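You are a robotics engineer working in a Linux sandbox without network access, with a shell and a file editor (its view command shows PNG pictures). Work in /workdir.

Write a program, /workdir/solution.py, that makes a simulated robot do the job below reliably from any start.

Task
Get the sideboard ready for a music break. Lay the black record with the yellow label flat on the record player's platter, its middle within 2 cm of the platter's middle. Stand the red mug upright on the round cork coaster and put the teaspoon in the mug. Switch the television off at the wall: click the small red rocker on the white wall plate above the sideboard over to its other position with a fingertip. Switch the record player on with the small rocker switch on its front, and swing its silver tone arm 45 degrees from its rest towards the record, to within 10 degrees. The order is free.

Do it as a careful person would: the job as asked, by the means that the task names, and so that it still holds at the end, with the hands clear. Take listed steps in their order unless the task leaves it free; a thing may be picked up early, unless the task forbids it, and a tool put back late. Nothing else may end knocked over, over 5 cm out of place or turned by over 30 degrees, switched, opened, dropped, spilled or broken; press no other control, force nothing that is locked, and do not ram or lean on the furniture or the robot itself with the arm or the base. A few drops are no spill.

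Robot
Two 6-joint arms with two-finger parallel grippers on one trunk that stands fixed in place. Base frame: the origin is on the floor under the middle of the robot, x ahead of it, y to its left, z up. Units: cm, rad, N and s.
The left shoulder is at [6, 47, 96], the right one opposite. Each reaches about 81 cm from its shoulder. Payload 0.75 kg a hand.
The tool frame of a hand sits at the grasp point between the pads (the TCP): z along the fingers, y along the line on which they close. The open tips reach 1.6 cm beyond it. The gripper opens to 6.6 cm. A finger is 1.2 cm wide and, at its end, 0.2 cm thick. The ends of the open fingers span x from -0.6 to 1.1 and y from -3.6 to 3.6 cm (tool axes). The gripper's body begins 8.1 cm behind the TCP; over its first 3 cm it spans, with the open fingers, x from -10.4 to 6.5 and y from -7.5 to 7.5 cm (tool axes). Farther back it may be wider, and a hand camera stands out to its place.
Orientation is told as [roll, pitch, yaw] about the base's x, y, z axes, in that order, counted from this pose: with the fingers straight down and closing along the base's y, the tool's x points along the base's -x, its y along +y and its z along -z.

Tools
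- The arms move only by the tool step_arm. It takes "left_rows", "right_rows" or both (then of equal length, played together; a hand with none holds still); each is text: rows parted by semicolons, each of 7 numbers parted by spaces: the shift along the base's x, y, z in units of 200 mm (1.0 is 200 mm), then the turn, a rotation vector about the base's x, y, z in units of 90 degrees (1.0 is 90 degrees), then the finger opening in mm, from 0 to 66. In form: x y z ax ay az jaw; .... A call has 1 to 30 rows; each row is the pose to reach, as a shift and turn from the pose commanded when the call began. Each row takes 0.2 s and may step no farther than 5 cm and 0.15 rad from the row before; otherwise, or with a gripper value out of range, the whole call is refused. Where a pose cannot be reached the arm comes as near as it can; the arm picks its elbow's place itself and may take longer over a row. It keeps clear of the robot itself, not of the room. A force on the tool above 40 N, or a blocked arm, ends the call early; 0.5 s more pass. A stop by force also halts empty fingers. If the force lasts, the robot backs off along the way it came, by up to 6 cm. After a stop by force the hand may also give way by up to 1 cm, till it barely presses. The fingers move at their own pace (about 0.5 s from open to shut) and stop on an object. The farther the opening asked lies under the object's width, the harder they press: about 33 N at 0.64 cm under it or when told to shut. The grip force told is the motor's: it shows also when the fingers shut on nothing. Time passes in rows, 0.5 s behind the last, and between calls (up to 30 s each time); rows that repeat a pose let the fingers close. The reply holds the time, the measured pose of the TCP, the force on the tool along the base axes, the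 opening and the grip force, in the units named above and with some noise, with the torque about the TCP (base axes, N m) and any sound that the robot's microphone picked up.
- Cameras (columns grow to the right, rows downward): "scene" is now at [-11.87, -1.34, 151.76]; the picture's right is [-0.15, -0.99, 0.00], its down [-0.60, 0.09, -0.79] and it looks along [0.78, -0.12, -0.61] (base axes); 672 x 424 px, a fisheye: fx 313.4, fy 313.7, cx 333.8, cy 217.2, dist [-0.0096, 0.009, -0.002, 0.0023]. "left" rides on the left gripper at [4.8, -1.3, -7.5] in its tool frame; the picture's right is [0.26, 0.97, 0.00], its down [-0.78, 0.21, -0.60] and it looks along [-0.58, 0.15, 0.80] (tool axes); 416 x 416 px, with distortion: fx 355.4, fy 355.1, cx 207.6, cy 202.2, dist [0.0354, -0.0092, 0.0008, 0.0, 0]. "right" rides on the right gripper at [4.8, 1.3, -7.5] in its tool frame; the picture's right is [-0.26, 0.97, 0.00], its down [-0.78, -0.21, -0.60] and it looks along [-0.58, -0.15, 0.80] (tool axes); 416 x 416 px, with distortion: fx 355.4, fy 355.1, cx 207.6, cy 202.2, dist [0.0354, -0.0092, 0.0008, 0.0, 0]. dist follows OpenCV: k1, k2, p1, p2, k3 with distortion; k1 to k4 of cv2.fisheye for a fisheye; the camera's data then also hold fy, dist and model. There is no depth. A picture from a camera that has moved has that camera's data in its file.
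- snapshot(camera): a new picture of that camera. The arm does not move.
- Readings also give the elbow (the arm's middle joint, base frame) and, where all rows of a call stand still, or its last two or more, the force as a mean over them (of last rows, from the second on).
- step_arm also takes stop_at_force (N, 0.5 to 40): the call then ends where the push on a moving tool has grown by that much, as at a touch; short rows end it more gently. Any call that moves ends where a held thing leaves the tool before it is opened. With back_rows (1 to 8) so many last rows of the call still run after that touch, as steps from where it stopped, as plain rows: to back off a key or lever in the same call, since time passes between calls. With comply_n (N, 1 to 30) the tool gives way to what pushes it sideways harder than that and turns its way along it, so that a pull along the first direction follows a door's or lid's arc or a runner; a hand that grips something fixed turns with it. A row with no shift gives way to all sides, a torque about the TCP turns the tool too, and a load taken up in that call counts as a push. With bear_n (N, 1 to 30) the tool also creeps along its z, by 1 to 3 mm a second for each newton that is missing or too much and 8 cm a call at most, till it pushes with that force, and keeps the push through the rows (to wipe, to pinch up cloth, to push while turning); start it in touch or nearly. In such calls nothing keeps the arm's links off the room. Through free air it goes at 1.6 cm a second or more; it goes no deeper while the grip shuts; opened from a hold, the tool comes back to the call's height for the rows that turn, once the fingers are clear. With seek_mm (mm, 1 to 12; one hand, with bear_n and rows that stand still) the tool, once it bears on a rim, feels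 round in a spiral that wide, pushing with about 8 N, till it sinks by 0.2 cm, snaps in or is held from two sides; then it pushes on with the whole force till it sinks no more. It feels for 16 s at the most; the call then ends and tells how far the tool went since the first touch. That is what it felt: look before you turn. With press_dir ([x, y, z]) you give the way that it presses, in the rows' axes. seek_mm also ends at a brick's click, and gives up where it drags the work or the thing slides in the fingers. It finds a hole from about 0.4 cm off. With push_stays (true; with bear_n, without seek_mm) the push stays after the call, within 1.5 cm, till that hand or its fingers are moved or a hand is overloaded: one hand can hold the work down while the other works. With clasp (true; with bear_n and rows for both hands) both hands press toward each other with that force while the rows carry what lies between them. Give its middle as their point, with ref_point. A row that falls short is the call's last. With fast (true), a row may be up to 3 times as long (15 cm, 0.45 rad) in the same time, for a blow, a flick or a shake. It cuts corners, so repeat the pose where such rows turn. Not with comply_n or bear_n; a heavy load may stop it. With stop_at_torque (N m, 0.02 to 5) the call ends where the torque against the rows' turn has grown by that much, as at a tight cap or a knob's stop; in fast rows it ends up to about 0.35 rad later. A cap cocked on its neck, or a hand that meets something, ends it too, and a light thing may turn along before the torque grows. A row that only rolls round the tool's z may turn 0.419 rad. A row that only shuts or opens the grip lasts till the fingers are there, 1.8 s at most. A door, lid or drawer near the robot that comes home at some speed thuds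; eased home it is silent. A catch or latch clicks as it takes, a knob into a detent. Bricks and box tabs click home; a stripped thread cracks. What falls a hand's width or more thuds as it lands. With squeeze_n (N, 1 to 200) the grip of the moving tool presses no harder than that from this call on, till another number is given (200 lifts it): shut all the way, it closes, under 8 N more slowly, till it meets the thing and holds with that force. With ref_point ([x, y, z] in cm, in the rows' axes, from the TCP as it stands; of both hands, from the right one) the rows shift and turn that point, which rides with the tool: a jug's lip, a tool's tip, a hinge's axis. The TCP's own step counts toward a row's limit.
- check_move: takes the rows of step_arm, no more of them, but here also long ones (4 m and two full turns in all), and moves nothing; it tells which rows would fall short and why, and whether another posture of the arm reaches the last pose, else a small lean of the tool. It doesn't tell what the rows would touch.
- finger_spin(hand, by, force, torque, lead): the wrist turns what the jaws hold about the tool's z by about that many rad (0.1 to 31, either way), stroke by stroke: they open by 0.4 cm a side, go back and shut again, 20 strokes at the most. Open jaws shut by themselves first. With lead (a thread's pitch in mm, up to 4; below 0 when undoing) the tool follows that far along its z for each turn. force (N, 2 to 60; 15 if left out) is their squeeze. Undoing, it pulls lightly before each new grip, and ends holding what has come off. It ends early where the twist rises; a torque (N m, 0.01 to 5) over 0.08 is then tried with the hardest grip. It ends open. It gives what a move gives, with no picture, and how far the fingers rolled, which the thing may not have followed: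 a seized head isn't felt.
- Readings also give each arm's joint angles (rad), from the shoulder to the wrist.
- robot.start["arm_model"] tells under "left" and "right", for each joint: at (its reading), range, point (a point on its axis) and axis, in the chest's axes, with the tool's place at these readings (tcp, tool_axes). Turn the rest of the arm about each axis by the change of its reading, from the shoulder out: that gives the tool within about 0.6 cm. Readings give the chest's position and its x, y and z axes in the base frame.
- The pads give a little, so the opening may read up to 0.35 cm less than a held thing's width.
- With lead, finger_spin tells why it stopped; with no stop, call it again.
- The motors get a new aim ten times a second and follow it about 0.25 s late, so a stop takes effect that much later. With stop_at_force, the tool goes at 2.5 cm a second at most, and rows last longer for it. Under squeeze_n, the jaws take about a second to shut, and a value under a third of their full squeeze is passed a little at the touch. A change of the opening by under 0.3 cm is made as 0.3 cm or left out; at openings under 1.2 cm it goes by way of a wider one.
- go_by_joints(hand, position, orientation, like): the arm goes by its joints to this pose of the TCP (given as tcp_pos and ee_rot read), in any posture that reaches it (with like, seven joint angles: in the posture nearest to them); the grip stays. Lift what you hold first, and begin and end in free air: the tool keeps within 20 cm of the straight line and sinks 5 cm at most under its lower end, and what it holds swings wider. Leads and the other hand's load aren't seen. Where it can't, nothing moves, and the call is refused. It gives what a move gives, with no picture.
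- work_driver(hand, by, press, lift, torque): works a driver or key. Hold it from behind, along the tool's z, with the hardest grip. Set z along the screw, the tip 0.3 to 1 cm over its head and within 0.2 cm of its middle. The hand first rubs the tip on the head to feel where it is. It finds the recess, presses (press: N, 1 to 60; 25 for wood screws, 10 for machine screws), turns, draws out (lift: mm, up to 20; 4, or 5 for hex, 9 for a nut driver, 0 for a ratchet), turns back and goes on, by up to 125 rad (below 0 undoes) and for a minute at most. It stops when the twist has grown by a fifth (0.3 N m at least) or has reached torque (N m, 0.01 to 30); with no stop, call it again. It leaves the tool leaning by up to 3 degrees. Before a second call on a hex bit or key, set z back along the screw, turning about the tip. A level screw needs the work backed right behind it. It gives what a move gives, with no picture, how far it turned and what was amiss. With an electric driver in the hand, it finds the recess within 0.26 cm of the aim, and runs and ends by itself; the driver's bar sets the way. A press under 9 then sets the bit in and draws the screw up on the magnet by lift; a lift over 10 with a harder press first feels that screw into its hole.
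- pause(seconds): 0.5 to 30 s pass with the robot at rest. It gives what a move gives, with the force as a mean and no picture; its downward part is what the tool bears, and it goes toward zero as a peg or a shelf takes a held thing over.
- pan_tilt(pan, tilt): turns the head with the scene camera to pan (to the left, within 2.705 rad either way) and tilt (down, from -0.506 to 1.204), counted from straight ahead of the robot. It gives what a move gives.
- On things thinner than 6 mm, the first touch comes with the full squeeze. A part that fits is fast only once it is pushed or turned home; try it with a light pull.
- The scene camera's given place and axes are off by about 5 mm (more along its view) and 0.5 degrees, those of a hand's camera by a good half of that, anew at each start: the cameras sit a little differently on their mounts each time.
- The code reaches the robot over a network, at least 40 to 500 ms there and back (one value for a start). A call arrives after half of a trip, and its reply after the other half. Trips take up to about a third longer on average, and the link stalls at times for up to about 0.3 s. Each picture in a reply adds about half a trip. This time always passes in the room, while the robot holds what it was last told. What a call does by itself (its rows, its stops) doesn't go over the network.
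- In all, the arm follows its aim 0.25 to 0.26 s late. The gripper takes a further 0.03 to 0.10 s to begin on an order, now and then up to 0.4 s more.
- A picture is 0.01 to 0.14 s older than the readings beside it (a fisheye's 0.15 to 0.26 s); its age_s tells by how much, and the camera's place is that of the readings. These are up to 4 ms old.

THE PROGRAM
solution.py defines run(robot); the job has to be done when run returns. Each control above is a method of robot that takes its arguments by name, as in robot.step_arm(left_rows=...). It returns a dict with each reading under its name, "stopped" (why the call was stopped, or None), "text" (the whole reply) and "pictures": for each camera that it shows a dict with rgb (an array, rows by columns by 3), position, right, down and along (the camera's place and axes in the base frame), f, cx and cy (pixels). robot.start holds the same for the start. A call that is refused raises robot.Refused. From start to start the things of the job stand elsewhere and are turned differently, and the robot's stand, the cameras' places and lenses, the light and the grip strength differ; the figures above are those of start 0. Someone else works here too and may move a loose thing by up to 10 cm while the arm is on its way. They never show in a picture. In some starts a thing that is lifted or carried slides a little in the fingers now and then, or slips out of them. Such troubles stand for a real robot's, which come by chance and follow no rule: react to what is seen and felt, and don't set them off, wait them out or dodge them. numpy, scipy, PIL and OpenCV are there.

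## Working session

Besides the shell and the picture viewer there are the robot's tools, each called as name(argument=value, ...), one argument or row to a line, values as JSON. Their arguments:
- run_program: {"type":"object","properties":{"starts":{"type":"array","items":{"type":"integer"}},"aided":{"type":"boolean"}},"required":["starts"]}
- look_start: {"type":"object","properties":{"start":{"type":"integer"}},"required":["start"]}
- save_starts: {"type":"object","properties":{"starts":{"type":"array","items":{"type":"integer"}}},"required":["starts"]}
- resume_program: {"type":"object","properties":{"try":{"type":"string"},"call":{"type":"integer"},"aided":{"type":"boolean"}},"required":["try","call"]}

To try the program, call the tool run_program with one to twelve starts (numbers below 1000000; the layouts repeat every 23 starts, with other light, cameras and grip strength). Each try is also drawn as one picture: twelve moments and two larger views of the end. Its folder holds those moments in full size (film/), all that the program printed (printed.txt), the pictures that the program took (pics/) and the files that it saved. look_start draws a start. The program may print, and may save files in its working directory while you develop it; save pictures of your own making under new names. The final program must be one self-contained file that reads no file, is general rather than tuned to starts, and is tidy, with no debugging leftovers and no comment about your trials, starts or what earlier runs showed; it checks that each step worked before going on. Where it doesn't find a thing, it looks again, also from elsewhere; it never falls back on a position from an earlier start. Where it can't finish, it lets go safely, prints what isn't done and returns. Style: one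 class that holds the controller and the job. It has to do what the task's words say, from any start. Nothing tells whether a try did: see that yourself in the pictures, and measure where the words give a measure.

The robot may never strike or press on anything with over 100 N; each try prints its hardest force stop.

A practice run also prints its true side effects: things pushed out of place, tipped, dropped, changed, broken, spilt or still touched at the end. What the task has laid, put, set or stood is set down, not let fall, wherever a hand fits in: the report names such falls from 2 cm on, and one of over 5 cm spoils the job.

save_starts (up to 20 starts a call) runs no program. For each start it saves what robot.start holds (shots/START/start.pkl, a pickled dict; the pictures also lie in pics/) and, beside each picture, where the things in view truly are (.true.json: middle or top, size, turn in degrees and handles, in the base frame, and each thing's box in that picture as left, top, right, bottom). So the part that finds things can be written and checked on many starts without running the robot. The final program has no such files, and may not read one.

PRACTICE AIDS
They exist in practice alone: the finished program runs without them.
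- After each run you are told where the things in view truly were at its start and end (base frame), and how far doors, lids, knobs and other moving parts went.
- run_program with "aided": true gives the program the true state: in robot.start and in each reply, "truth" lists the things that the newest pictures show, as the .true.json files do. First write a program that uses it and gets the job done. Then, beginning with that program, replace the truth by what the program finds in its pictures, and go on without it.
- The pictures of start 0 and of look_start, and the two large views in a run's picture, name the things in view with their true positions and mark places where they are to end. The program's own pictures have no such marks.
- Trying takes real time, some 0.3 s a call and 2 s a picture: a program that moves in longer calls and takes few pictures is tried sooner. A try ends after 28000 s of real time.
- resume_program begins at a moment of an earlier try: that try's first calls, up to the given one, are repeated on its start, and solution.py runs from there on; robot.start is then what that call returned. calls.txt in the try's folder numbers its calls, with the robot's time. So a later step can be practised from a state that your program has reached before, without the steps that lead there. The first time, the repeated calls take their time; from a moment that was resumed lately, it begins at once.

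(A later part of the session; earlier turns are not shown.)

```bash
cd /workdir/dev && cat b_model.py
```

```text
class MusicBreak:
    """The controller and the job."""

    def __init__(self, robot):
        self.robot = robot
        self.joints, self.read, self.opening = {}, {}, {}
        self.nodes, self.slots = {}, {}         # name: (parent, pose on it); name: its errors' places
        self.errors, self.spread = np.zeros(0), np.zeros((0, 0))
        self.looked_from = {}
        self.take_readings(robot.start)
        self.put('room', np.eye(4), np.zeros(6))
        self.put('stand', np.eye(4), [0, 0, 1.0, 0, 0, 0])
        self.put('scene camera', np.eye(4), [0.6, 0.6, 1.0] + [0.6 * DEG] * 3, 'stand')
        for hand in HANDS:
            self.doubt(hand + ' joints', np.array([0.7, 0.7, 0.7, 2.6, 2.6, 3.6]) * DEG)
            self.doubt(hand + ' base', [0.5] * 3 + [0.5 * DEG] * 3)
            self.doubt(hand + ' play', PLAY)
            mount = inverse(self.read[hand]) @ camera_of(robot.start['pictures'][hand])
            self.put(hand + ' camera', mount, [0.3] * 3 + [0.35 * DEG] * 3, hand)
        self.held, self.jaws = dict.fromkeys(HANDS), dict.fromkeys(HANDS, WIDE)
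        self.aim = dict(self.joints)            # the joint angles last commanded
        self.heading = dict.fromkeys(HANDS, np.zeros(6))        # the way each joint last moved, -1 to 1
        self.extra_lags = dict.fromkeys(HANDS, np.zeros((2, 6)))
        self.calibrated, self.delivered, self.tried_views, self.ruled_out = set(), set(), {}, {}
        self.taken_from, self.overview, self.first_side, self.presses = None, None, {}, {}

    # ------------------------------------------------------------ the model

    def take_readings(self, reply):
        self.reply = reply
        for hand in HANDS:
            self.joints[hand] = np.delete(reply[hand + '_joint angles'], 2) * JOINT_SIGN[hand]
            turn = Rotation.from_euler('xyz', reply[hand + '_ee_rot']).as_rotvec()
            self.read[hand] = frame(reply[hand + '_tcp_pos'], turn) @ spin(1, np.pi)
            self.opening[hand] = reply[hand + '_gripper_width']

    def doubt(self, name, sigma):
        """Starts six errors anew, with these standard deviations or this covariance."""
        if name not in self.slots:
            self.slots[name] = slice(len(self.errors), len(self.errors) + 6)
            self.errors, self.spread = np.pad(self.errors, (0, 6)), np.pad(self.spread, (0, 6))
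        slot = self.slots[name]
        self.errors[slot] = self.spread[slot] = self.spread[:, slot] = 0
        self.spread[slot, slot] = np.diag(np.square(sigma)) if np.ndim(sigma) == 1 else sigma

    def loosen(self, name, sigma):
        self.spread[self.slots[name], self.slots[name]] += np.diag(np.square(sigma))

    def put(self, name, pose, sigma, parent=None):
        self.nodes[name] = (parent, pose)
        self.doubt(name, sigma)

    def forget(self, name):
        for other in [other for other, (parent, _) in self.nodes.items() if name in (other, parent)]:
            del self.nodes[other]
            self.doubt(other, np.zeros(6))

    def arm_base(self, hand, errors):
        """Where the arm is truly mounted, against where the readings take it to be."""
        base = errors[self.slots[hand + ' base']]
        return self.pose('stand', errors) @ frame(SHOULDER[hand] + base[:3], base[3:]) @ frame(-SHOULDER[hand])

    def pose(self, name, errors=None):
        """The true pose of a thing, a camera or a hand."""
        errors = self.errors if errors is None else errors
        if name in HANDS:
            joints, play = self.joints[name], errors[self.slots[name + ' play']]
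            bent = links(name, joints + errors[self.slots[name + ' joints']])[2] @ inverse(links(name, joints)[2])
            return self.arm_base(name, errors) @ bent @ self.read[name] @ frame(play[:3], play[3:])
        parent, pose = self.nodes[name]
        own = errors[self.slots[name]]
        pose = pose @ frame(own[:3], own[3:])
        return pose if parent is None else self.pose(parent, errors) @ pose

    def place(self, name):
        return self.pose(name)[:3, 3]

    def miss(self, name):
        """How far a thing is from where it belongs, seen from above."""
        return np.linalg.norm((self.place(name) - self.place(GOES_TO[name]))[:2])

    def held_by(self, name):
        return next((hand for hand in HANDS if self.held[hand] == name), None)

    def solids(self, without=()):
        """Every solid part as (thing's name, its planes in the base frame)."""
        return [(name, piece['planes'] @ inverse(self.pose(name)))
                for name in self.nodes if name not in without
                for piece in SHAPES.get(name, ()) if piece['planes'] is not None]

    def visible(self, points, eye, owner, margin=0.25):
        seen = np.ones(len(points), bool)
        for name, planes in self.solids(without=(owner, 'room')):
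            seen &= ~hidden_by(planes, points, eye, margin)
        return seen

    # ------------------------------------------------------------ seeing

    def snapshot(self, eye):
        """Takes a picture and prepares it for matching."""
        picture = self.robot.snapshot(camera=eye)['pictures'][eye]
        rgb = cv2.GaussianBlur(picture['rgb'].astype(np.float32), (0, 0), 0.7)
        level = max(np.percentile(rgb.mean(-1), 75), 50)
        cues = {cue: rgb @ np.float32(weights) / level for cue, weights in CUES.items()}
        view = {'eye': eye, 'camera': eye + ' camera', 'picture': picture, 'rgb': rgb, 'cues': cues}
        if eye in HANDS:
            self.read[eye] = camera_of(picture) @ inverse(self.nodes[view['camera']][1])
            self.fade_play(eye)
        else:
            self.nodes['scene camera'] = ('stand', camera_of(picture))
        self.mask_hands(view)
        return view

    def fade_play(self, hand):
        """What was learnt of a hand's small errors holds only near the posture where it was seen."""
        moved = np.linalg.norm(self.joints[hand] - self.looked_from.get(hand, np.inf))
        kept, slot = np.exp(-moved / 0.8 - 0.03), self.slots[hand + ' play']
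        self.errors[slot] *= kept
        self.spread[slot] *= kept
        self.spread[:, slot] *= kept
        self.loosen(hand + ' play', PLAY * np.sqrt(1 - kept ** 2))
        self.looked_from[hand] = self.joints[hand]

    def mask_hands(self, view, without=()):
        """Marks where the robot's own fingers and arms cover the picture."""
        covered = np.zeros(view['rgb'].shape[:2], np.uint8)
        to_camera = inverse(self.pose(view['camera']))
        for hand in set(HANDS if view['eye'] == 'scene' else [view['eye']]).difference(without):
            tool = self.pose(hand)
            pieces = [apply(tool, finger(side, self.opening[hand], FINGER[k:k + 2]))
                      for side in (1, -1) for k in range(4)]
            if view['eye'] == 'scene':
                elbow, wrist, _ = links(hand, self.joints[hand])
                cube = block((-3, 3), (-3, 3), (-3, 3))
                pieces += [apply(tool, GRIPPER_BODY), np.vstack([apply(elbow, cube), apply(wrist, cube)])]
            for corners in pieces:
                corners = apply(to_camera, corners)
                corners[:, 2] = np.maximum(corners[:, 2], 0.5)
                cv2.fillConvexPoly(covered, cv2.convexHull(project(view['picture'], corners).astype(np.int32)), 1)
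        view['free'] = np.zeros(covered.shape, np.float32)
        view['free'][3:-3, 3:-3] = 1 - cv2.dilate(covered, np.ones((9, 9)))[3:-3, 3:-3]

    def pixels(self, view, points):
        return project(view['picture'], apply(inverse(self.pose(view['camera'])), points))

    def outlines(self, view, names):
        """Unhidden outline points near the picture: (thing, cue, points, directions, middle) for each part."""
        eye, size = self.place(view['camera']), np.array(view['free'].shape[::-1])
        pieces = [(name, piece) for name in names for piece in SHAPES[name] if piece['cue']]
        found = []
        for name, piece in pieces:
            pose = self.pose(name)
            points, along = outline(piece['corners'], apply(inverse(pose), eye), 0.012)
            world = apply(pose, points)
            keep = (points[:, 2] >= piece['above']) & (abs(self.pixels(view, world) - size / 2) < size * 0.65).all(1)
            keep &= self.visible(world, eye, name)
            if keep.sum() >= 4:
                found.append((name, piece['cue'], points[keep], along[keep], piece['corners'].mean(0)))
        return found

    def drawn(self, view, outlines, errors, normals=False):
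        """Where the outlines fall in the picture, and on request their outward normals."""
        to_camera = inverse(self.pose(view['camera'], errors))
        poses = {name: to_camera @ self.pose(name, errors) for name in {entry[0] for entry in outlines}}
        pixels = project(view['picture'], np.vstack([apply(poses[name], points) for name, _, points, _, _ in outlines]))
        if not normals:
            return pixels
        ahead, within = (project(view['picture'], np.vstack(points)) - pixels for points in zip(*[
            (apply(poses[name], points + 0.01 * along), apply(poses[name], points + 0.01 * (middle - points)))
            for name, _, points, along, middle in outlines]))
        across = unit(np.c_[ahead[:, 1], -ahead[:, 0]])
        return pixels, across * np.where((across * within).sum(1) > 0, -1, 1)[:, None]

    def linearise(self, view, names, root, guess):
        """The outlines at a guess, with the slopes of their pixels along the columns of root."""
        prior, self.errors = self.errors, self.errors + root @ guess
        self.mask_hands(view, names)
        outlines, errors = self.outlines(view, names), self.errors
        self.errors = prior
        if not outlines:
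            return None
        pixels = self.drawn(view, outlines, errors)
        slopes = np.stack([(self.drawn(view, outlines, errors + 0.01 * column) - pixels) / 0.01 for column in root.T], -1)
        owners, cues = (np.concatenate([[entry[k]] * len(entry[2]) for entry in outlines]) for k in (0, 1))
        sizes = np.concatenate([[len(entry[2])] * len(entry[2]) for entry in outlines])
        return outlines, slopes, owners, cues, sizes

    def rough_match(self, view, outlines, slopes, cues):
        """Tries a grid of guesses along the three ways in which the outlines are least certain."""
        pixels, normals = self.drawn(view, outlines, self.errors, normals=True)
        use = cues != 'seam'
        if not use.any():
            return np.zeros(slopes.shape[2])
        blur = 1.5 if view['eye'] == 'scene' else 4.0
        _, sizes, ways = np.linalg.svd(slopes[use].reshape(-1, slopes.shape[2]), full_matrices=False)
        counts = np.minimum(3 * sizes[:3] / np.sqrt(use.sum()) / blur, [16, 16, 4]).astype(int)
        guesses = block(*[np.arange(-n, n + 1) * 3 / max(n, 1) for n in counts]) @ ways[:3]
        score = -0.3 * (guesses ** 2).sum(1)
        size = np.array(view['free'].shape[::-1])
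        for cue in set(cues[use]):
            soft, rows = cv2.GaussianBlur(view['cues'][cue], (0, 0), blur), cues == cue
            slope = np.dstack(np.gradient(soft)[::-1]) * (2.5 * blur * view['free'])[..., None]
            at = np.clip(np.rint(pixels[rows] + np.einsum('nij,gj->gni', slopes[rows], guesses)), 0, size - 1).astype(int)
            score += np.clip(-(slope[at[..., 1], at[..., 0]] * normals[rows]).sum(-1) / 0.3, -0.5, 1).sum(1)
        return guesses[np.argmax(score)]

    def match(self, view, names):
        """Fits the model to a picture: the new errors, their spread, and each thing's share of good points."""
        values, vectors = np.linalg.eigh(self.spread)
        root = vectors[:, values > 1e-11] * np.sqrt(values[values > 1e-11])
        guess = np.zeros(root.shape[1])
        model = self.linearise(view, names, root, guess)
        if model is not None:
            guess = self.rough_match(view, model[0], model[1], model[3])
        for windows in ((6, 4), (3, 2, 2)) if view['eye'] == 'scene' else ((16, 11, 7), (5, 3, 3)):
            model = self.linearise(view, names, root, guess)
            if model is None:
                return self.errors, self.spread, {}
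            outlines, slopes, owners, cues, sizes = model
            for window in windows:
                pixels, normals = self.drawn(view, outlines, self.errors + root @ guess, normals=True)
                offsets, there = edge_offsets(view, cues, pixels, normals, window)
                free = sample(view['free'], pixels) > 0.99
                shown = [name for name in names if (free & (owners == name)).sum() >= 8]
                there &= np.isin(owners, shown)
                rows = np.einsum('ni,nij->nj', normals, slopes)
                wanted, left = offsets + rows @ guess, offsets
                for _ in range(4):
                    weights = there * np.minimum(1, 12 / sizes) / (1 + (3 * left / window) ** 2) / (window / 4) ** 2
                    knowledge = np.eye(len(guess)) + rows.T @ (weights[:, None] * rows)
                    guess = np.linalg.solve(knowledge, rows.T @ (weights * wanted))
                    left = wanted - rows @ guess
        good = there & (abs(left) < (0.9 if view['eye'] == 'scene' else 1.8))
        shares = {name: good[free & (owners == name)].mean() for name in shown}
        view['fit'] = (pixels, good, free, cues, owners, left, normals, guess @ guess)
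        if guess @ guess > 45:
            shares = {name: min(share, 0.49) - (name in GOES_TO) for name, share in shares.items()}
        return self.errors + root @ guess, root @ np.linalg.solve(knowledge, root.T), shares

    def learn(self, view, names=LANDMARKS):
        """Takes in the things that a picture confirms and returns their names."""
        names = [name for name in dict.fromkeys(names) if name in self.nodes]
        if 'platter' in names and 'record' in self.nodes and not self.held_by('record') and self.miss('record') < 10:
            names.remove('platter')
        while names:
            errors, spread, shares = self.match(view, names)
            view['shares'] = {**view.get('shares', {}), **shares}
            if not shares:
                break
            worst = min(shares, key=shares.get)
            if shares[worst] >= 0.5:
                self.errors, self.spread = errors, (spread + spread.T) / 2
                return set(shares)
            names = [name for name in shares if name != worst]
        return set()

    def look(self, eye, *names):
        return self.learn(self.snapshot(eye), LANDMARKS + names)

    def overhead(self, view, colour, height):
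        """A colour class as a plan of the level at this height."""
        if 'classes' not in view:
            view['classes'] = colour_classes(view['rgb'])
        pixels = self.pixels(view, np.dstack([PLAN, np.full(PLAN.shape[:2], height)]))
        return cv2.remap(view['classes'][colour] * view['free'], pixels.astype(np.float32), None, cv2.INTER_LINEAR)

    def candidates(self, view, name, height=BOARD):
        """The few poses at which a picture looks most like the thing, as (score, pose), best first."""
        yaws, patches = PATTERNS[name]
        plans = [self.overhead(view, colour, height + above) for colour, above, _, _ in patches]
        scores = np.ones((len(yaws),) + PLAN.shape[:2], np.float32)
        for score, yaw in zip(scores, yaws):
            for plan, (_, _, cells, enough) in zip(plans, patches):
                cells = np.rint(cells @ spin(2, yaw * DEG)[:2, :2].T / CELL).astype(int)
                reach = abs(cells).max()
                kernel = np.zeros((2 * reach + 1,) * 2, np.float32)
                np.add.at(kernel, tuple((cells + reach).T), 1 / len(cells))
                score *= np.clip(cv2.filter2D(plan, -1, kernel, borderType=cv2.BORDER_CONSTANT) / enough, 0, 1)
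        found = []
        while len(found) < 3 and scores.max() > 0.12:
            k, i, j = np.unravel_index(np.argmax(scores), scores.shape)
            found.append((scores.max(), frame((*PLAN[i, j], height)) @ spin(2, yaws[k] * DEG)))
            scores[:, np.linalg.norm(PLAN - PLAN[i, j], axis=-1) < 6] = 0
        return found

    def along_sight(self, view, place, sigma):
        """The covariance of a place that is known across the line of sight and little along it."""
        sight = np.r_[unit(place - self.place(view['camera'])), 0, 0, 0]
        return np.diag([0.5, 0.5, 0.5, 0, 0, 0]) + sigma ** 2 * np.outer(sight, sight)

    def find(self, view, name):
        """Searches a whole picture for a thing and enters it in the model."""
        self.forget(name)
        if name == 'wall plate':
            return self.find_wall_plate(view)
        levels = (0, 3, 6, 7.5, 9, 12) if name == 'record' else (0,)
        found = [entry for level in levels for entry in self.candidates(view, name, BOARD + level)]
        faint = name == 'radio' or (name in ('coaster', 'mug', 'spoon') and view['eye'] == 'scene')
        if faint:
            found = [entry for entry in found if all(np.linalg.norm(entry[1][:2, 3] - place[:2]) > 3
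                                                     for place in self.ruled_out.get(name, ()))]
        for score, pose in sorted(found, key=lambda entry: -entry[0])[:3]:
            turns = 5 * DEG * (name in ('player', 'spoon'))
            sigma = self.along_sight(view, pose[:3, 3], 4) if name == 'record' else [1, 1, 0, 0, 0, turns]
            self.put(name, pose, sigma)
            if name == 'player':
                self.put('platter', frame(PLATTER), np.zeros(6), 'player')
            if name == 'mug' and 'coaster' in self.nodes and self.miss('mug') < 6:
                self.put(name, raised(pose, COASTER_HEIGHT), sigma)
            view.setdefault('scores', {})[name] = score
            if score > 0.15 if faint else name in self.learn(view, [name] + ['platter'] * (name == 'player')):
                return True
        self.forget(name)
        return False

    def find_wall_plate(self, view):
        """The wall rocker is a small red spot amid white, on the wall behind the sideboard."""
        depth = np.nonzero(self.overhead(view, 'bare', BOARD).sum(1) * CELL > 15)[0]
        count, labels = cv2.connectedComponents(view['classes']['red'].astype(np.uint8))
        camera = self.pose(view['camera'])
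        for label in range(1, count if len(depth) else 0):
            sight = camera[:3, :3] @ ray_of(view['picture'], np.argwhere(labels == label).mean(0)[::-1])
            place = camera[:3, 3] + sight * (PLAN[depth[-1], 0, 0] - 2 - camera[0, 3]) / sight[0]
            around = self.pixels(view, place + ring(3.0, 0)[:, [2, 0, 1]])
            if place[2] > BOARD + 12 and sample(view['classes']['pale'], around).mean() > 0.85:
                self.put('wall plate', frame(place), self.along_sight(view, place, 2))
                self.put('wall rocker', np.eye(4), [0, 0, 0, 0, ROCKER_THROW, 0], 'wall plate')
                if self.learn(view, ['wall rocker']):
                    return True
        self.forget('wall plate')
        return False
```

```bash
cd /workdir/dev && cat c_move.py
```

```text
    # ------------------------------------------------------------ planning

    def tool_at(self, hand, joints):
        """True poses of the wrist's root and the tool at these joint readings."""
        base, play = self.arm_base(hand, self.errors), self.errors[self.slots[hand + ' play']]
        elbow, wrist, tool = links(hand, joints + self.errors[self.slots[hand + ' joints']])
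        return base @ elbow, base @ wrist, base @ tool @ frame(play[:3], play[3:])

    def joints_for(self, hand, pose, near=None):
        """The joint readings that give a true tool pose: all of them, or the one nearest to near."""
        play = self.errors[self.slots[hand + ' play']]
        pose = inverse(self.arm_base(hand, self.errors)) @ pose @ inverse(frame(play[:3], play[3:]))
        found = [wrap(joints - self.errors[self.slots[hand + ' joints']]) for joints in postures(hand, pose)]
        found = [joints for joints in found if (joints > JOINT_LOW).all() and (joints < JOINT_HIGH).all()]
        if near is None:
            return found
        return min(found, key=lambda joints: abs(joints - near).sum(), default=None)

    def obstacles(self, without=()):
        """All planes of the standing solids, and the row at which each solid begins."""
        carried = [name for name, (parent, _) in self.nodes.items() if parent in HANDS]
        planes = [planes for _, planes in self.solids([*without, *carried])]
        return np.vstack(planes), np.cumsum([0] + [len(p) for p in planes[:-1]])

    def load_of(self, hand):
        """Points of what a hand carries, in its tool frame."""
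        name = self.held[hand]
        return hull_points(name, inverse(self.pose(hand)) @ self.pose(name)) if name else np.zeros((0, 3))

    def clearance(self, hand, joints, obstacles, body):
        """How far the forearm and the points that ride on the tool keep from the obstacles."""
        elbow, wrist, tool = self.tool_at(hand, joints)
        forearm = np.linspace(elbow[:3, 3], wrist[:3, 3], 6)[1:]
        return min(gap(obstacles, apply(tool, body)), gap(obstacles, forearm) - 4.5)

    def rate(self, hand, stroke, obstacles, body, least=0.5, easy=0.4):
        """Rates a straight stroke through some poses: (score, joints along it).

        None if it leaves less room than least or less comfort than easy.
        """
        best = None
        for joints in self.joints_for(hand, stroke[0]):
            path = [joints]
            for pose in stroke[1:]:
                joints = self.joints_for(hand, pose, joints)
                if joints is None or abs(joints - path[-1]).max() > 0.9:
                    break
                path.append(joints)
            else:
                score = min(map(comfort, path)) - 0.05 * abs(path[0][[3, 5]]).sum()
                if min(map(comfort, path)) > easy and (best is None or score > best[0]):
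                    best = score, path
        if best is None:
            return None
        room = min(self.clearance(hand, joints, obstacles, body) for joints in best[1])
        return (best[0] + min(room - least, 2.5) / 2, best[1]) if room >= least else None

    def way_is_clear(self, hand, start, goal, obstacles, body, margin):
        """Whether the arm may go straight by its joints; near the ends it may be as close as they are."""
        path = np.linspace(start, goal, int(abs(goal - start) @ [16, 16, 12, 4, 6, 4]) + 3)
        tools = np.array([self.tool_at(hand, joints)[2] for joints in path])
        if self.held[hand] in ('mug', 'record'):
            upright = (inverse(self.pose(hand)) @ self.pose(self.held[hand]))[:3, 2]
            if (tools[:, 2, :3] @ upright).min() < np.cos(42 * DEG):
                return False
        room = np.array([self.clearance(hand, joints, obstacles, body) for joints in path])
        needed = [room[end] - 0.5 + 0.1 * np.linalg.norm(tools[:, :3, 3] - tools[end, :3, 3], axis=1) for end in (0, -1)]
        return (room >= np.minimum(margin, np.minimum(*needed))).all()

    def routes(self, hand, goal, margin):
        """Clear ways to a posture, as lists of postures, the short ones first."""
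        start, obstacles = self.joints[hand], self.obstacles()
        body = np.vstack([hand_points(self.opening[hand]), self.load_of(hand)])
        stops = [start, goal]
        for end, (rise, inward) in itertools.product((start, goal), ((6, 0), (12, 5), (20, 12), (8, 14))):
            pose = self.tool_at(hand, end)[2]
            pose[:3, 3] += rise * UP + inward * unit((SHOULDER[hand] - pose[:3, 3]) * (1, 1, 0))
            stops.append(self.joints_for(hand, pose, end))
        stops += [(a + b) / 2 - (0, 0.15, 0, 0, 0, 0) for a, b in zip(stops[2:6], stops[6:]) if a is not None and b is not None]
        for share, rise in itertools.product((0.25, 0.5, 0.75), (2, 8)):
            between = line(raised(self.pose(hand), rise), raised(self.tool_at(hand, goal)[2], rise))
            stops += self.joints_for(hand, between[int(share * len(between))])
        stops = stops[:2] + [q for q in stops[2:] + [PARKED[hand]]
                             if q is not None and self.clearance(hand, q, obstacles, body) > margin]
        ways = [(0, *middle, 1) for count in range(4) for middle in itertools.permutations(range(2, len(stops)), count)]
        cost = np.array([[0.6 + np.linalg.norm((a - b) * (2, 2, 2, 1, 1, 1)) for b in stops] for a in stops])
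        if self.held[hand]:                     # a load is carried low
            cost += 0.1 * np.maximum([links(hand, q)[2][2, 3] - self.place(hand)[2] for q in stops], 0)
        clear = {}
        for way in sorted(ways, key=lambda way: cost[way[:-1], way[1:]].sum()):
            legs = list(zip(way, way[1:]))
            if all(clear.get(leg, True) for leg in legs):
                for a, b in legs:
                    if (a, b) not in clear:
                        clear[a, b] = self.way_is_clear(hand, stops[a], stops[b], obstacles, body, margin)
                if all(clear[leg] for leg in legs):
                    yield [stops[k] for k in way[1:]]

    def viewpoints(self, hand, target, distance, sights, owner, least=4.0):
        """Rated postures from which a hand's camera sees a point above the fingertips.

        sights are the (azimuth, tilt) pairs along which it may look.
        """
        obstacles, body = self.obstacles(), hand_points(WIDE)
        to_tool = inverse(self.nodes[hand + ' camera'][1] @ spin(0, 11 * DEG))
        found = []
        for azimuth, tilt in sights:
            camera = backed(pointing(target, azimuth * DEG, tilt * DEG), distance)
            if self.visible(np.array([target]), camera[:3, 3], owner, 1.5)[0]:
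                for roll in np.arange(0, 360, 30) * DEG:
                    rated = self.rate(hand, [camera @ spin(2, roll) @ to_tool], obstacles, body, least)
                    found += [(rated[0] - 0.004 * tilt, rated[1][0])] if rated else []
        return found

    # ------------------------------------------------------------ moving

    def command(self, call, **arguments):
        reply = getattr(self.robot, call)(**arguments)
        self.take_readings(reply)
        return reply

    def step(self, hand, rows, **options):
        text = '; '.join(' '.join(f'{value:.5f}' for value in (*row, 10 * self.jaws[hand])) for row in rows)
        return self.command('step_arm', **{hand + '_rows': text}, **options)

    def aim_for(self, hand, joints, heading):
        """The command that brings the joints to these angles when they come this way."""
        forward, backward = lags(hand, joints) + self.extra_lags[hand]
        return joints - (forward + backward + heading * (forward - backward)) / 2

    def note_motion(self, hand, aim, heading, free, may_stop=False):
        """Keeps a move's aim, which a stop sets to where the arm is. In free air the rest of the lag is learnt."""
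        stopped = self.reply['stopped']
        if stopped:
            aim, heading = self.aim_for(hand, self.joints[hand], 0), np.zeros(6)
        elif free:
            left_over = self.aim_for(hand, self.joints[hand], heading) - aim
            shares = np.array([1 + heading, 1 - heading]) / 2
            self.extra_lags[hand] = np.clip(self.extra_lags[hand] + shares * left_over, -DEG, DEG)
        self.aim[hand], self.heading[hand] = aim, heading
        if stopped and not may_stop:
            raise RuntimeError(f'the {hand} arm was {stopped}')

    def go_by_joints(self, hand, goal):
        """One straight leg in joint space, halved where the tool would swing far off the line or it is refused."""
        start = self.joints[hand]
        track = np.array([links(hand, joints)[2][:3, 3] for joints in np.linspace(start, goal, 13)])
        if (np.linalg.norm(track - np.linspace(track[0], track[-1], 13), axis=1).max() < 15
                and track[:, 2].min() > min(track[[0, -1], 2]) - 3.5):
            heading = np.clip(self.heading[hand] + (goal - start) / (0.1 * DEG), -1, 1)
            self.extra_lags[hand] = np.zeros((2, 6))
            aim = np.clip(self.aim_for(hand, goal, heading), JOINT_LOW, JOINT_HIGH)
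            pose = links(hand, aim)[2] @ spin(1, np.pi)
            try:
                self.command('go_by_joints', hand=hand, position=pose[:3, 3].tolist(),
                             orientation=Rotation.from_matrix(pose[:3, :3]).as_euler('xyz').tolist(),
                             like=np.insert(aim * JOINT_SIGN[hand], 2, 0).tolist())
                return self.note_motion(hand, aim, heading, free=True)
            except self.robot.Refused:
                if abs(goal - start).max() < 0.5:
                    raise
        self.go_by_joints(hand, (start + goal) / 2)
        self.go_by_joints(hand, goal)

    def travel(self, hand, goal):
        """Takes an arm through free air to a posture."""
        for _ in range(4):
            if abs(goal - self.joints[hand]).max() < 2 * DEG:
                return
            for route in (route for margin in (3.0, 1.5) for route in itertools.islice(self.routes(hand, goal, margin), 5)):
                before = self.joints[hand]
                try:
                    for posture in route:
                        self.go_by_joints(hand, posture)
                    return
                except self.robot.Refused:
                    if abs(before - self.joints[hand]).max() > DEG:
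                        break
            else:
                break
        raise RuntimeError(f'the {hand} arm finds no clear way')

    def glide(self, hand, *goals, step=1.0, touch=False):
        """Moves a tool along straight lines through true poses; returns how far short of the last it ends.

        With touch it may end against something.
        """
        poses = [self.pose(hand)]
        for goal in goals:
            poses += line(poses[-1], goal, step)
        joints, heading, aims = self.joints[hand], self.heading[hand], [links(hand, self.aim[hand])[2]]
        for pose in poses[1:]:
            wanted = self.joints_for(hand, pose, joints)
            if wanted is None or abs(wanted - joints).max() > 0.8:
                raise RuntimeError(f'the {hand} arm cannot follow its line')
            joints, heading = wanted, np.clip(heading + (wanted - joints) / (0.1 * DEG), -1, 1)
            aim = self.aim_for(hand, joints, heading)
            aims += line(aims[-1], links(hand, aim)[2], 2.5)
        for first in range(0, len(aims) - 1, 30):
            rows = [[*(pose[:3, 3] - aims[first][:3, 3]) / 20, *turn_of(pose @ inverse(aims[first])) / (90 * DEG)]
                    for pose in aims[first + 1:first + 31]]
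            if self.step(hand, rows)['stopped']:
                break
        self.note_motion(hand, aim, heading, free=not touch)
        return np.linalg.norm(self.place(hand) - goals[-1][:3, 3])

    def press(self, hand, direction, distance, force):
        """Moves a tool's aim slowly on along a direction, till the push has grown by the force."""
        shifts = np.linspace(0, distance, 31)[1:, None] * direction
        self.step(hand, np.c_[shifts / 20, np.zeros((30, 3))], stop_at_force=force)
        aim = min(postures(hand, frame(shifts[-1]) @ links(hand, self.aim[hand])[2]),
                  key=lambda joints: abs(joints - self.aim[hand]).sum(), default=self.aim[hand])
        self.note_motion(hand, aim, self.heading[hand], free=False, may_stop=True)

    def settle(self, hand, *goals, within=0.25):
        """Glides to a pose in free air and corrects what friction and sag leave over."""
        short = self.glide(hand, *goals)
        for slack in (1, 1.5):
            if short > within * slack:
                short = self.glide(hand, goals[-1])

    def set_jaws(self, hand, opening, squeeze=200):
        """Opens or shuts the fingers; where a stop halts them, the hand has given way and they go on."""
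        for _ in range(3 * (opening != self.jaws[hand])):
            self.jaws[hand] = opening
            if not self.step(hand, np.zeros((1, 6)), squeeze_n=squeeze)['stopped']:
                break
            self.note_motion(hand, self.aim[hand], self.heading[hand], free=False, may_stop=True)

    def withdraw(self, hand):
        """Draws a hand away from its work: upward if it points down, else level and backward at first."""
        tool = self.pose(hand)
        if tool[2, 2] < -np.cos(47 * DEG):
            self.glide(hand, raised(tool, 3), raised(backed(tool, 3), 5))
        else:
            back = frame(-4 * unit(tool[:3, 2] * (1, 1, 0))) @ raised(tool, 0.2)
            self.glide(hand, back, raised(backed(back, 2), 4))
        self.set_jaws(hand, WIDE)

    def park(self, hand):
        self.travel(hand, PARKED[hand])
```

```bash
cd /workdir/dev && cat d_job.py
```

```text
    # ------------------------------------------------------------ finding the things

    def enter(self, view, name):
        """Finds a thing in a picture, along with what belongs to it."""
        if not self.find(view, name):
            return False
        if name == 'player':
            self.put('tone arm', frame(TONE_PIVOT), np.zeros(6), 'player')
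            self.put('player rocker', frame(PLAYER_ROCKER), [0.05] * 3 + [0, ROCKER_THROW, 0], 'player')
        if name == 'record' and self.place(name)[2] > BOARD + 3 and self.miss('record') > 25:
            self.put('jar', self.pose(name), np.zeros(6))
        if name == 'mug':
            pose = self.pose(name)
            yaw, _ = self.best_turn(view, pose, np.arange(0, 360, 5), 'red', HANDLE_LINE, body=SHAPES[name][0])
            self.put(name, pose @ spin(2, yaw), [0.4, 0.4, 0, 0, 0, 0])
        return True

    def best_turn(self, view, pose, yaws, cue, points, beside=(), body=None):
        """The turn about a pose's z at which points show a cue best, against those beside them, and how well."""
        eye = self.place(view['camera'])

        def shown(points, yaw):
            world = apply(pose @ spin(2, yaw * DEG), points)
            pixels = self.pixels(view, world)
            seen = sample(view['free'], pixels) > 0.99
            if body:
                seen &= ~hidden_by(body['planes'] @ inverse(pose), 2 * world - eye, eye, 0.3)
            return np.where(seen, np.minimum(sample(view['cues'][cue], pixels), 0.5), np.nan)

        scores = [np.nan_to_num(shown(points, yaw) - np.max([shown(side, yaw) for side in beside] or [0], 0)).mean()
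                  for yaw in yaws]
        scores = ndimage.gaussian_filter1d(scores, 1)
        return yaws[np.argmax(scores)] * DEG, scores.max()

    def survey(self):
        """Parks the arms and takes a picture with the head camera."""
        for hand in HANDS:
            self.park(hand)
        self.overview = self.snapshot('scene')
        self.learn(self.overview)
        return self.overview

    def search(self, *names):
        """Finds things with the head camera, turned if need be, or else with the hands' cameras."""
        missing = names
        for pan, tilt in ((-0.15, 0.85), (0.35, 0.7), (-0.55, 0.7)):
            if missing:
                self.command('pan_tilt', pan=pan, tilt=tilt)
                view = self.survey()
                missing = [name for name in missing if not self.enter(view, name)]
        for y in (-37, -57, -17, 3) if 'player' in self.nodes and 'wall plate' in self.nodes else ():
            target = apply(self.pose('player'), (0, y, 0))
            if missing and any(self.viewpoints(hand, target, 42, ALL_ROUND, 'room') for hand in HANDS):
                view = self.view_of(target, 42, 'room', ALL_ROUND)
                missing = [name for name in missing if not self.enter(view, name)]
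        if missing:
            self.ruled_out.clear()
            raise RuntimeError('cannot find the ' + ' or the '.join(missing))

    def use(self, hand):
        """Gets an arm ready: the other one parked, its own errors learnt from its fingers and a few landmarks."""
        self.park(HANDS[hand == 'right'])
        self.set_jaws(hand, WIDE)
        if hand in self.calibrated:
            return
        self.park(hand)
        self.learn(self.snapshot(hand), [hand])
        options = [self.viewpoints(hand, apply(self.pose(name), point), 37, ALL_ROUND, name, least=7)
                   for name, point in (('player', (2, -4, 8)), ('record', (0, 0, 0))) if name in self.nodes]
        used, good = [], 0
        for found in [found for found in options if found] * 6:
            used.append(max(found, key=lambda o: o[0] + 0.6 * min([2] + [np.linalg.norm(o[1] - q) for q in used]))[1])
            self.travel(hand, used[-1])
            good += bool(self.look(hand))
            if good == 3:
                return self.calibrated.add(hand)
        raise RuntimeError(f'the {hand} camera cannot make out the player')

    def view_of(self, target, distance, owner, sights):
        """Takes a picture of a point with a hand's camera, from a side not tried before."""
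        for hand in sorted(HANDS, key=lambda h: np.linalg.norm(target - SHOULDER[h]) - 12 * (h in self.calibrated)):
            options = self.viewpoints(hand, target, distance, sights, owner)
            if options and hand not in self.calibrated:
                self.use(hand)
                options = self.viewpoints(hand, target, distance, sights, owner)
            if options:
                break
        else:
            raise RuntimeError(f'neither hand can get a view of the {owner}')
        self.use(hand)
        tried = self.tried_views.setdefault(owner, [])
        tried.append(max(options, key=lambda o: o[0] - 0.15 * np.linalg.norm(o[1] - self.joints[hand])
                         - sum(np.linalg.norm(o[1] - q) < 0.7 for q in tried))[1])
        self.travel(hand, tried[-1])
        view = self.snapshot(hand)
        self.learn(view, [name for name in LANDMARKS if name != owner])
        return view

    def inspect(self, name, sights=ALL_ROUND):
        """Measures a loose thing from close by, and returns the picture."""
        for attempt in range(6):
            if name not in self.nodes:
                self.search(name)
            place = self.place(name)
            view = self.view_of(place + UP * (MUG_HEIGHT - 2) * (name == 'mug'), 30, name, sights)
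            if self.enter(view, name):
                return view
            if attempt:
                self.ruled_out.setdefault(name, []).append(place)
        raise RuntimeError(f'cannot make out the {name}')

    # ------------------------------------------------------------ carrying

    def best_placing(self, hand, name, support, held, near, obstacles, margin=1.0):
        """The best way to set down a thing held like this: (score, tool poses on its support, joints)."""
        base, body = self.pose(support), hand_points(JAWS_TO_LEAVE[name])
        around, load = self.obstacles([name, support]), hull_points(name, held)
        load = load[apply(inverse(held), load)[:, 2] > 0.5] if name == 'mug' else load[:0]
        best = None
        for liking, stroke in placings(name, held, support):
            poses = [base @ pose for pose in stroke]
            rated = self.rate(hand, poses, obstacles, body[body[:, 2] < -0.5], 0.5 * margin, 0.4 * margin)
            if rated:
                room = min(gap(around, apply(pose, load)) for pose in poses) if len(load) else 1
                score = rated[0] + liking - 0.12 * np.linalg.norm(rated[1][0] - near) + min(room, 1)
                if room > 0.2 * margin and (best is None or score > best[0]):
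                    best = score, stroke, rated[1][0]
        return best

    def plan(self, name, support):
        """The best way to take a thing so that it can be set down: (hand, tool poses on it, joints), or None."""
        pose, obstacles, picks = self.pose(name), self.obstacles([name]), []
        body = hand_points(JAWS_TO_TAKE[name])
        for hand, (liking, stroke) in itertools.product(HANDS, grasps(name)):
            rated = self.rate(hand, [pose @ p for p in stroke], obstacles, body[body[:, 2] < -0.5])
            if rated and self.clearance(hand, rated[1][0], obstacles, hand_points(WIDE)) > 1:
                picks.append((rated[0] + liking + 0.3 * (hand in self.calibrated), hand, stroke, rated[1][0]))
        plans = []
        for score, hand, stroke, joints in sorted(picks, key=lambda pick: -pick[0]):
            placing = self.best_placing(hand, name, support, in_hand(name, stroke[-1]), joints, obstacles)
            plans += [(score + placing[0], hand, stroke, joints)] if placing else []
            if len(plans) == 25:
                break
        return max(plans, key=lambda plan: plan[0])[1:] if plans else None

    def pick(self, name, hand, stroke, joints):
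        """Goes to a thing, looks whether it is still there, takes it and lifts it."""
        self.use(hand)
        self.travel(hand, joints)
        self.loosen(name, [0.3, 0.3, 0, 0, 0, 0.02 * (name == 'spoon')])
        if name not in self.look(hand, name):
            raise RuntimeError(f'the {name} is no longer where it was')
        _, near, grip = [self.pose(name) @ pose for pose in stroke]
        self.set_jaws(hand, JAWS_TO_TAKE[name])
        self.settle(hand, near)
        if self.glide(hand, grip, step=0.6) > 0.9:
            raise RuntimeError(f'something is in the way at the {name}')
        self.set_jaws(hand, 0)
        self.held[hand], self.taken_from = name, (grip, self.place(name)[2])
        self.put(name, in_hand(name, inverse(self.pose(name)) @ self.pose(hand)), [0.25] * 3 + [2 * DEG] * 3, hand)
        self.glide(hand, raised(grip, 4.5))
        if not self.holds(hand):
            raise RuntimeError(f'the {name} is not in the fingers')

    def holds(self, hand):
        """Whether a hand still has its load, by the jaws' width and by sight; learns how the load sits."""
        name = self.held[hand]
        least, most = HELD_WIDTH[name]
        if not least < self.opening[hand] < most:
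            return False
        self.loosen(name, [0.4] * 3 + [4 * DEG] * 3)
        return any(name in self.look(eye, name) for eye in (hand, 'scene')) or name != 'record'

    def set_down(self, name, support, hand):
        """Takes the held thing to its place, lets go and draws back."""
        held = inverse(self.pose(hand)) @ self.pose(name)
        placing = self.best_placing(hand, name, support, held, self.joints[hand], self.obstacles(), margin=0.4)
        if placing is None:
            raise RuntimeError(f'there is no way to set the {name} down')
        self.travel(hand, placing[2])
        if not self.holds(hand):
            raise RuntimeError(f'the {name} has left the fingers')
        self.look('scene', name)
        slid = held @ inverse(self.pose(name)) @ self.pose(hand)
        _, near, end = [self.pose(support) @ pose @ slid for pose in placing[1]]
        self.settle(hand, near)
        self.glide(hand, end, step=0.5, touch=True)
        self.delivered.add((name, support))
        self.release(hand, self.place(support)[2] + TOP_OF[support] if support in TOP_OF else None)
        self.withdraw(hand)

    def release(self, hand, level=None):
        """Opens the fingers. The thing then stands at this level; without one it has to be found anew."""
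        name, self.held[hand] = self.held[hand], None
        pose = self.pose(name)
        self.forget(name)
        if level is not None:
            self.put(name, frame((*pose[:2, 3], level)) @ spin(2, yaw_of(pose)), [0.6, 0.6, 0, 0, 0, 0])
        self.set_jaws(hand, JAWS_TO_LEAVE[name])

    def carry(self, name, support):
        """Moves a thing that has just been measured; False where neither arm can."""
        plan = self.plan(name, support)
        if plan is not None:
            self.pick(name, *plan)
            self.set_down(name, support, plan[0])
        return plan is not None

    def free_spots(self, name):
        """Places where the sideboard is seen to be bare, first those that both arms reach well."""
        view, obstacles = self.survey(), self.obstacles([name, 'room'])
        bare = colour_classes(view['rgb'])['bare']
        places = apply(self.pose('player'), block(np.arange(-12, 17, 4), np.arange(-72, -20, 4), [0]))
        places = [place for place in places
                  if gap(obstacles, place + np.vstack([drum(4.5, 0.1, 9), drum(2, 0.1, 9)])) > 1.5
                  and sample(bare, self.pixels(view, place + np.vstack([ring(4.5, 0), ring(2, 0)]))).mean() > 0.9]
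        return sorted(places, key=lambda place: max(np.linalg.norm(place - SHOULDER[hand]) for hand in HANDS))

    def set_aside(self, name, then):
        """Moves a thing to a free spot, such that it or another one can then be brought to its place."""
        node, places = self.nodes[name], self.free_spots(name)
        for place, yaw in itertools.product(places[:6], (0, 90, 180, 270, 45, 135, 225, 315)):
            self.put('free spot', frame(place) @ spin(2, yaw * DEG), np.zeros(6))
            self.nodes[name] = self.nodes['free spot']
            helps = gap(self.obstacles([name, 'room']), hull_points(name, self.pose(name))) > 1
            helps = helps and self.plan(then, GOES_TO[then]) is not None
            self.nodes[name] = node
            if helps and self.carry(name, 'free spot'):
                return
        raise RuntimeError(f'neither arm can bring the {then} to the {GOES_TO[then]}')

    def best_stroke(self, options, opening, name):
        """Of (liking, tool poses, tag) the best for either hand: (hand, tag, joints at its start)."""
        obstacles, body, rated = self.obstacles([name]), hand_points(opening), []
        for (liking, stroke, tag), hand in itertools.product(options, HANDS):
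            entry = self.rate(hand, stroke, obstacles, body[body[:, 2] < -1])
            if entry and self.clearance(hand, entry[1][0], obstacles, hand_points(WIDE)) > 1:
                rated.append((entry[0] + liking + 0.3 * (hand in self.calibrated), hand, tag, entry[1][0]))
        if not rated:
            raise RuntimeError(f'cannot reach the {name}')
        hand, tag, joints = max(rated, key=lambda entry: entry[0])[1:]
        self.use(hand)
        self.travel(hand, joints)
        self.look(hand)
        return hand, tag

    def push_record(self):
        """Slides the record to the platter's middle, with two fingertips against its rim."""
        def stroke(tilt, roll):
            goal = self.place('platter')
            start = np.r_[self.place('record')[:2], goal[2]]
            azimuth = np.arctan2(goal[1] - start[1], goal[0] - start[0])
            tool = pointing((0, 0, 0), 0, tilt * DEG, roll * DEG)
            pad = apply(tool, np.linspace(*finger(1, 0, FINGER[:2]).reshape(2, 4, 3), 20).reshape(-1, 3))
            level = pad[:, 2].min() + 0.85
            leading = pad[np.argmax(pad[:, 0] - 4 * abs(pad[:, 2] - level)), 0]
            touching = spin(2, azimuth) @ frame((-np.sqrt(RECORD_RADIUS ** 2 - 4) - leading, 0, 0.1 - level)) @ tool
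            behind = frame(start - 1.3 * spin(2, azimuth)[:3, 0]) @ touching
            return [raised(backed(behind, 2), 4), raised(behind, 2), behind, frame(goal) @ touching]

        ways = itertools.product(range(-45, 66, 10), (0, 180))
        hand, way = self.best_stroke([(0, stroke(*way), way) for way in ways], 4.0, 'record')
        _, above, behind, end = stroke(*way)
        self.set_jaws(hand, 4.0)
        self.settle(hand, above, behind)
        self.glide(hand, end, step=0.5)
        back = frame(1.2 * unit(behind[:3, 3] - end[:3, 3])) @ end
        self.glide(hand, back, raised(back, 5))
        self.set_jaws(hand, WIDE)
        self.put('record', self.pose('platter'), [0.6, 0.6, 0, 0, 0, 0])

    # ------------------------------------------------------------ tone arm and rockers

    def tone_arm_angle(self):
        """Measures how far the tone arm stands from its rest, toward the record."""
        view = self.view_of(apply(self.pose('player'), TONE_PIVOT + (-8, 3, 0)), 34, 'tone arm', ALL_ROUND)
        tube = block(np.arange(-12.5, -2.5, 0.5), (-0.15, 0, 0.15), [0.8])
        yaw, clearness = self.best_turn(view, self.pose('player') @ frame(TONE_PIVOT), np.arange(-60, 6, 0.5),
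                                        'white', tube, [tube + (0, side, 0) for side in (-1.1, 1.1)])
        if clearness < 0.08:
            raise RuntimeError('cannot make out the tone arm')
        self.nodes['tone arm'] = ('player', frame(TONE_PIVOT) @ spin(2, yaw))
        return -yaw

    def swing_tone_arm(self, start):
        """Takes the tone arm lightly by its pin and leads it round."""
        def stroke(azimuth, tilt, roll):
            pins = [apply(self.pose('player') @ frame(TONE_PIVOT) @ spin(2, -angle), TONE_PIN + (0, 0, 0.2))
                    for angle in np.linspace(start, TONE_GOAL, 7)]
            arc = [backed(pointing(pin, azimuth * DEG, tilt * DEG, roll * DEG), TIP - 0.7) for pin in pins]
            return [raised(backed(arc[0], 4), 2), raised(arc[0], 2), *arc, raised(backed(arc[-1], 3), 5)]

        ways = itertools.product(range(-90, 91, 15), (15, 30, 45), (0, 180))
        hand, way = self.best_stroke([(-0.01 * way[1], stroke(*way), way) for way in ways], 3.0, 'tone arm')
        _, near, pin, *arc, _ = stroke(*way)
        self.set_jaws(hand, 3.0)
        self.settle(hand, near)
        self.settle(hand, pin)
        self.set_jaws(hand, 0, squeeze=12)
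        if not 0.4 < self.opening[hand] < 1.2:
            raise RuntimeError("the fingers missed the tone arm's pin")
        self.glide(hand, *arc)
        self.nodes['tone arm'] = ('player', frame(TONE_PIVOT) @ spin(2, -TONE_GOAL))
        self.set_jaws(hand, 2.6)
        self.withdraw(hand)

    def rocker_lean(self, name):
        """Measures from the side how a rocker leans: above zero where its lower half stands out."""
        view = self.view_of(self.place(name), 20, name, ASIDE)
        parent, seat = self.nodes[name]

        def fit(lean):
            self.put(name, frame(seat[:3, 3]) @ spin(1, lean), [0.1] * 3 + [0, 6 * DEG, 0], parent)
            errors, _, shares = self.match(view, [name])
            change = errors[self.slots[name]][4]
            return shares.get(name, 0) - abs(change), lean + change

        quality, lean = max(fit(side * ROCKER_THROW) for side in (1, 0, -1))
        fit(lean)
        if quality < 0.7 or not self.learn(view, [name]):
            raise RuntimeError(f'cannot make out how the {name} stands')
        return lean

    def press_rocker(self, name, side, force):
        """Presses the lower (1) or upper (-1) end of a rocker home with the shut fingertips."""
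        def stroke(tool):
            seat = frame(self.place(name)) @ spin(2, yaw_of(self.pose(name)))
            tips = apply(tool, np.vstack([finger(jaw, 0, FINGER[:1]) for jaw in (1, -1)]))
            leading = np.average(tips, 0, np.exp(8 * tips[:, 0]))
            end = apply(spin(1, side * ROCKER_THROW), (ROCKER[:, 0].min(), 0, -side * 0.8 * ROCKER[:, 2].max()))
            near, close, touching = (seat @ frame(end - leading - (short, 0, 0)) @ tool for short in (1.8, 0.4, 0))
            return [raised(backed(near, 2), 2), near, close, touching]

        def rake(tool):
            """The angle by which the fingers' upper side leans away from the rocker."""
            tips, roots = (apply(tool, np.vstack([finger(jaw, 0, FINGER[k:k + 1]) for jaw in (1, -1)])) for k in (0, 4))
            return np.arctan2(tips[:, 0] - roots[:, 0], roots[:, 2] - tips[:, 2]).min()

        tools = [pointing((0, 0, 0), *np.array(way) * DEG)
                 for way in itertools.product(range(-45, 46, 15), (35, 38, 45, 55, 65, 75), (0, 90, 180, -90))]
        options = [(20 * min(rake(tool), 24 * DEG) + tool[0, 2], stroke(tool), tool) for tool in tools]
        hand, tool = self.best_stroke(options, 0, name)
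        away, near, close, touching = stroke(tool)
        self.set_jaws(hand, 0)
        self.settle(hand, near)
        try:
            self.glide(hand, close, step=0.4)
            self.press(hand, unit(touching[:3, 3] - near[:3, 3]), 2.4, force)
        finally:
            self.glide(hand, near)
            self.glide(hand, away)
            self.set_jaws(hand, WIDE)

    # ------------------------------------------------------------ the job
    # Each chore looks first. It returns True if all is as it should be, and else does the next move.

    def find_things(self):
        self.search(*[name for name in ('player', 'wall plate', 'record', 'radio') if name not in self.nodes])
        for name in ('mug', 'coaster', 'spoon'):
            self.enter(self.overview, name)
        return True

    def lay_record(self):
        self.inspect('record')
        on_platter = self.miss('record') < 7 and abs(self.place('record')[2] - self.place('platter')[2]) < 1.2
        if on_platter and self.miss('record') < 1.2:
            return True
        if on_platter:
            self.push_record()
        elif not self.carry('record', 'platter'):
            self.inspect('mug')
            self.set_aside('mug', then='record')

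    def stand_mug(self):
        if 'mug' in self.nodes and 'coaster' in self.nodes and self.miss('mug') < 3:
            view, last_seen = self.inspect('mug', ABOVE), self.pose('coaster')
            if not self.enter(view, 'coaster'):         # it shows nowhere, so the mug hides it
                self.put('coaster', last_seen, [0.3, 0.3, 0, 0, 0, 0])
            if self.miss('mug') < 1.3:
                return True
        else:
            self.inspect('coaster')
            self.inspect('mug')
        if not self.carry('mug', 'coaster'):
            self.set_aside('mug', then='mug')

    def put_spoon_in(self):
        view = self.inspect('mug', ABOVE)
        if ('spoon', 'mug') in self.delivered and 'spoon' not in self.nodes:
            view['cues']['grey'] = colour_classes(view['rgb'])['metal']
            _, clearness = self.best_turn(view, self.pose('mug'), np.arange(0, 360, 3), 'grey', SPOON_IN_MUG,
                                          [SPOON_IN_MUG + (0, side, 0) for side in (-1.3, 1.3)])
            if clearness > 0.29:
                return True
        self.inspect('spoon')
        if not self.carry('spoon', 'mug'):
            self.set_aside('spoon', then='spoon')

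    def set_tone_arm(self):
        angle = self.tone_arm_angle()
        if abs(angle - TONE_GOAL) < 6 * DEG:
            return True
        self.swing_tone_arm(angle)

    def switch(self, name):
        lean = self.rocker_lean(name)
        side = self.first_side.setdefault(name, np.sign(lean))
        if side * lean < -0.75 * ROCKER_THROW:
            return True
        self.presses[name] = self.presses.get(name, 0) + 1
        self.press_rocker(name, side, min(8 + 3 * self.presses[name], 17))

    def recover(self):
        """After trouble: what is still held goes back to where it was taken, and the hands draw clear."""
        for hand in HANDS:
            if self.held[hand]:
                grip, level = self.taken_from
                above = raised(grip, 4.5)
                near = np.linalg.norm(self.place(hand) - above[:3, 3]) < 6
                if self.holds(hand) or (near and self.held[hand] == 'record'):
                    posture = self.joints_for(hand, above, self.joints[hand])
                    if not near and posture is not None:
                        self.travel(hand, posture)
                    self.glide(hand, above, grip, touch=True)
                    self.release(hand, level)
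                else:
                    self.release(hand)
            if self.jaws[hand] != WIDE:
                self.set_jaws(hand, max(self.jaws[hand], 2.6))
                self.withdraw(hand)

    def see_through(self, chore, tries=12):
        """Repeats a chore till it is seen to be done; returns the last trouble if it never is."""
        troubles = ['it did not come right']
        for _ in range(tries):
            try:
                self.recover()
                if chore():
                    return None
            except (RuntimeError, self.robot.Refused) as error:
                troubles.append(str(error))
                print('Trouble:', error)
                if troubles.count(str(error)) == 6:
                    break
        return troubles[-1]

    def all_in_place(self):
        """Whether the head camera sees the record and the mug where they belong."""
        view = self.survey()
        return all(GOES_TO[name] in self.nodes and self.enter(view, name) and self.miss(name) < 2.5
                   for name in ('record', 'mug'))

    def work(self):
        loose = {'lay the record on the platter': self.lay_record,
                 'stand the mug on the coaster': self.stand_mug,
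                 'put the teaspoon in the mug': self.put_spoon_in}
        television = {'switch the television off': lambda: self.switch('wall rocker')}
        player = {'swing the tone arm': self.set_tone_arm,
                  'switch the player on': lambda: self.switch('player rocker')}
        undone = dict.fromkeys({**loose, **television, **player}, self.see_through(self.find_things))

        def do(chores):
            undone.update({text: self.see_through(chore) for text, chore in chores.items()})

        if not any(undone.values()):
            do(loose)
            do(television)
            if self.see_through(self.all_in_place, tries=2):
                do(loose)
            if undone['lay the record on the platter']:
                undone.update(dict.fromkeys(player, 'the record has to lie on the platter first'))
            else:
                do(player)
        self.see_through(lambda: bool(self.survey()))
        for text, trouble in undone.items():
            if trouble:
                print(f'Not done: {text} ({trouble}).')
```

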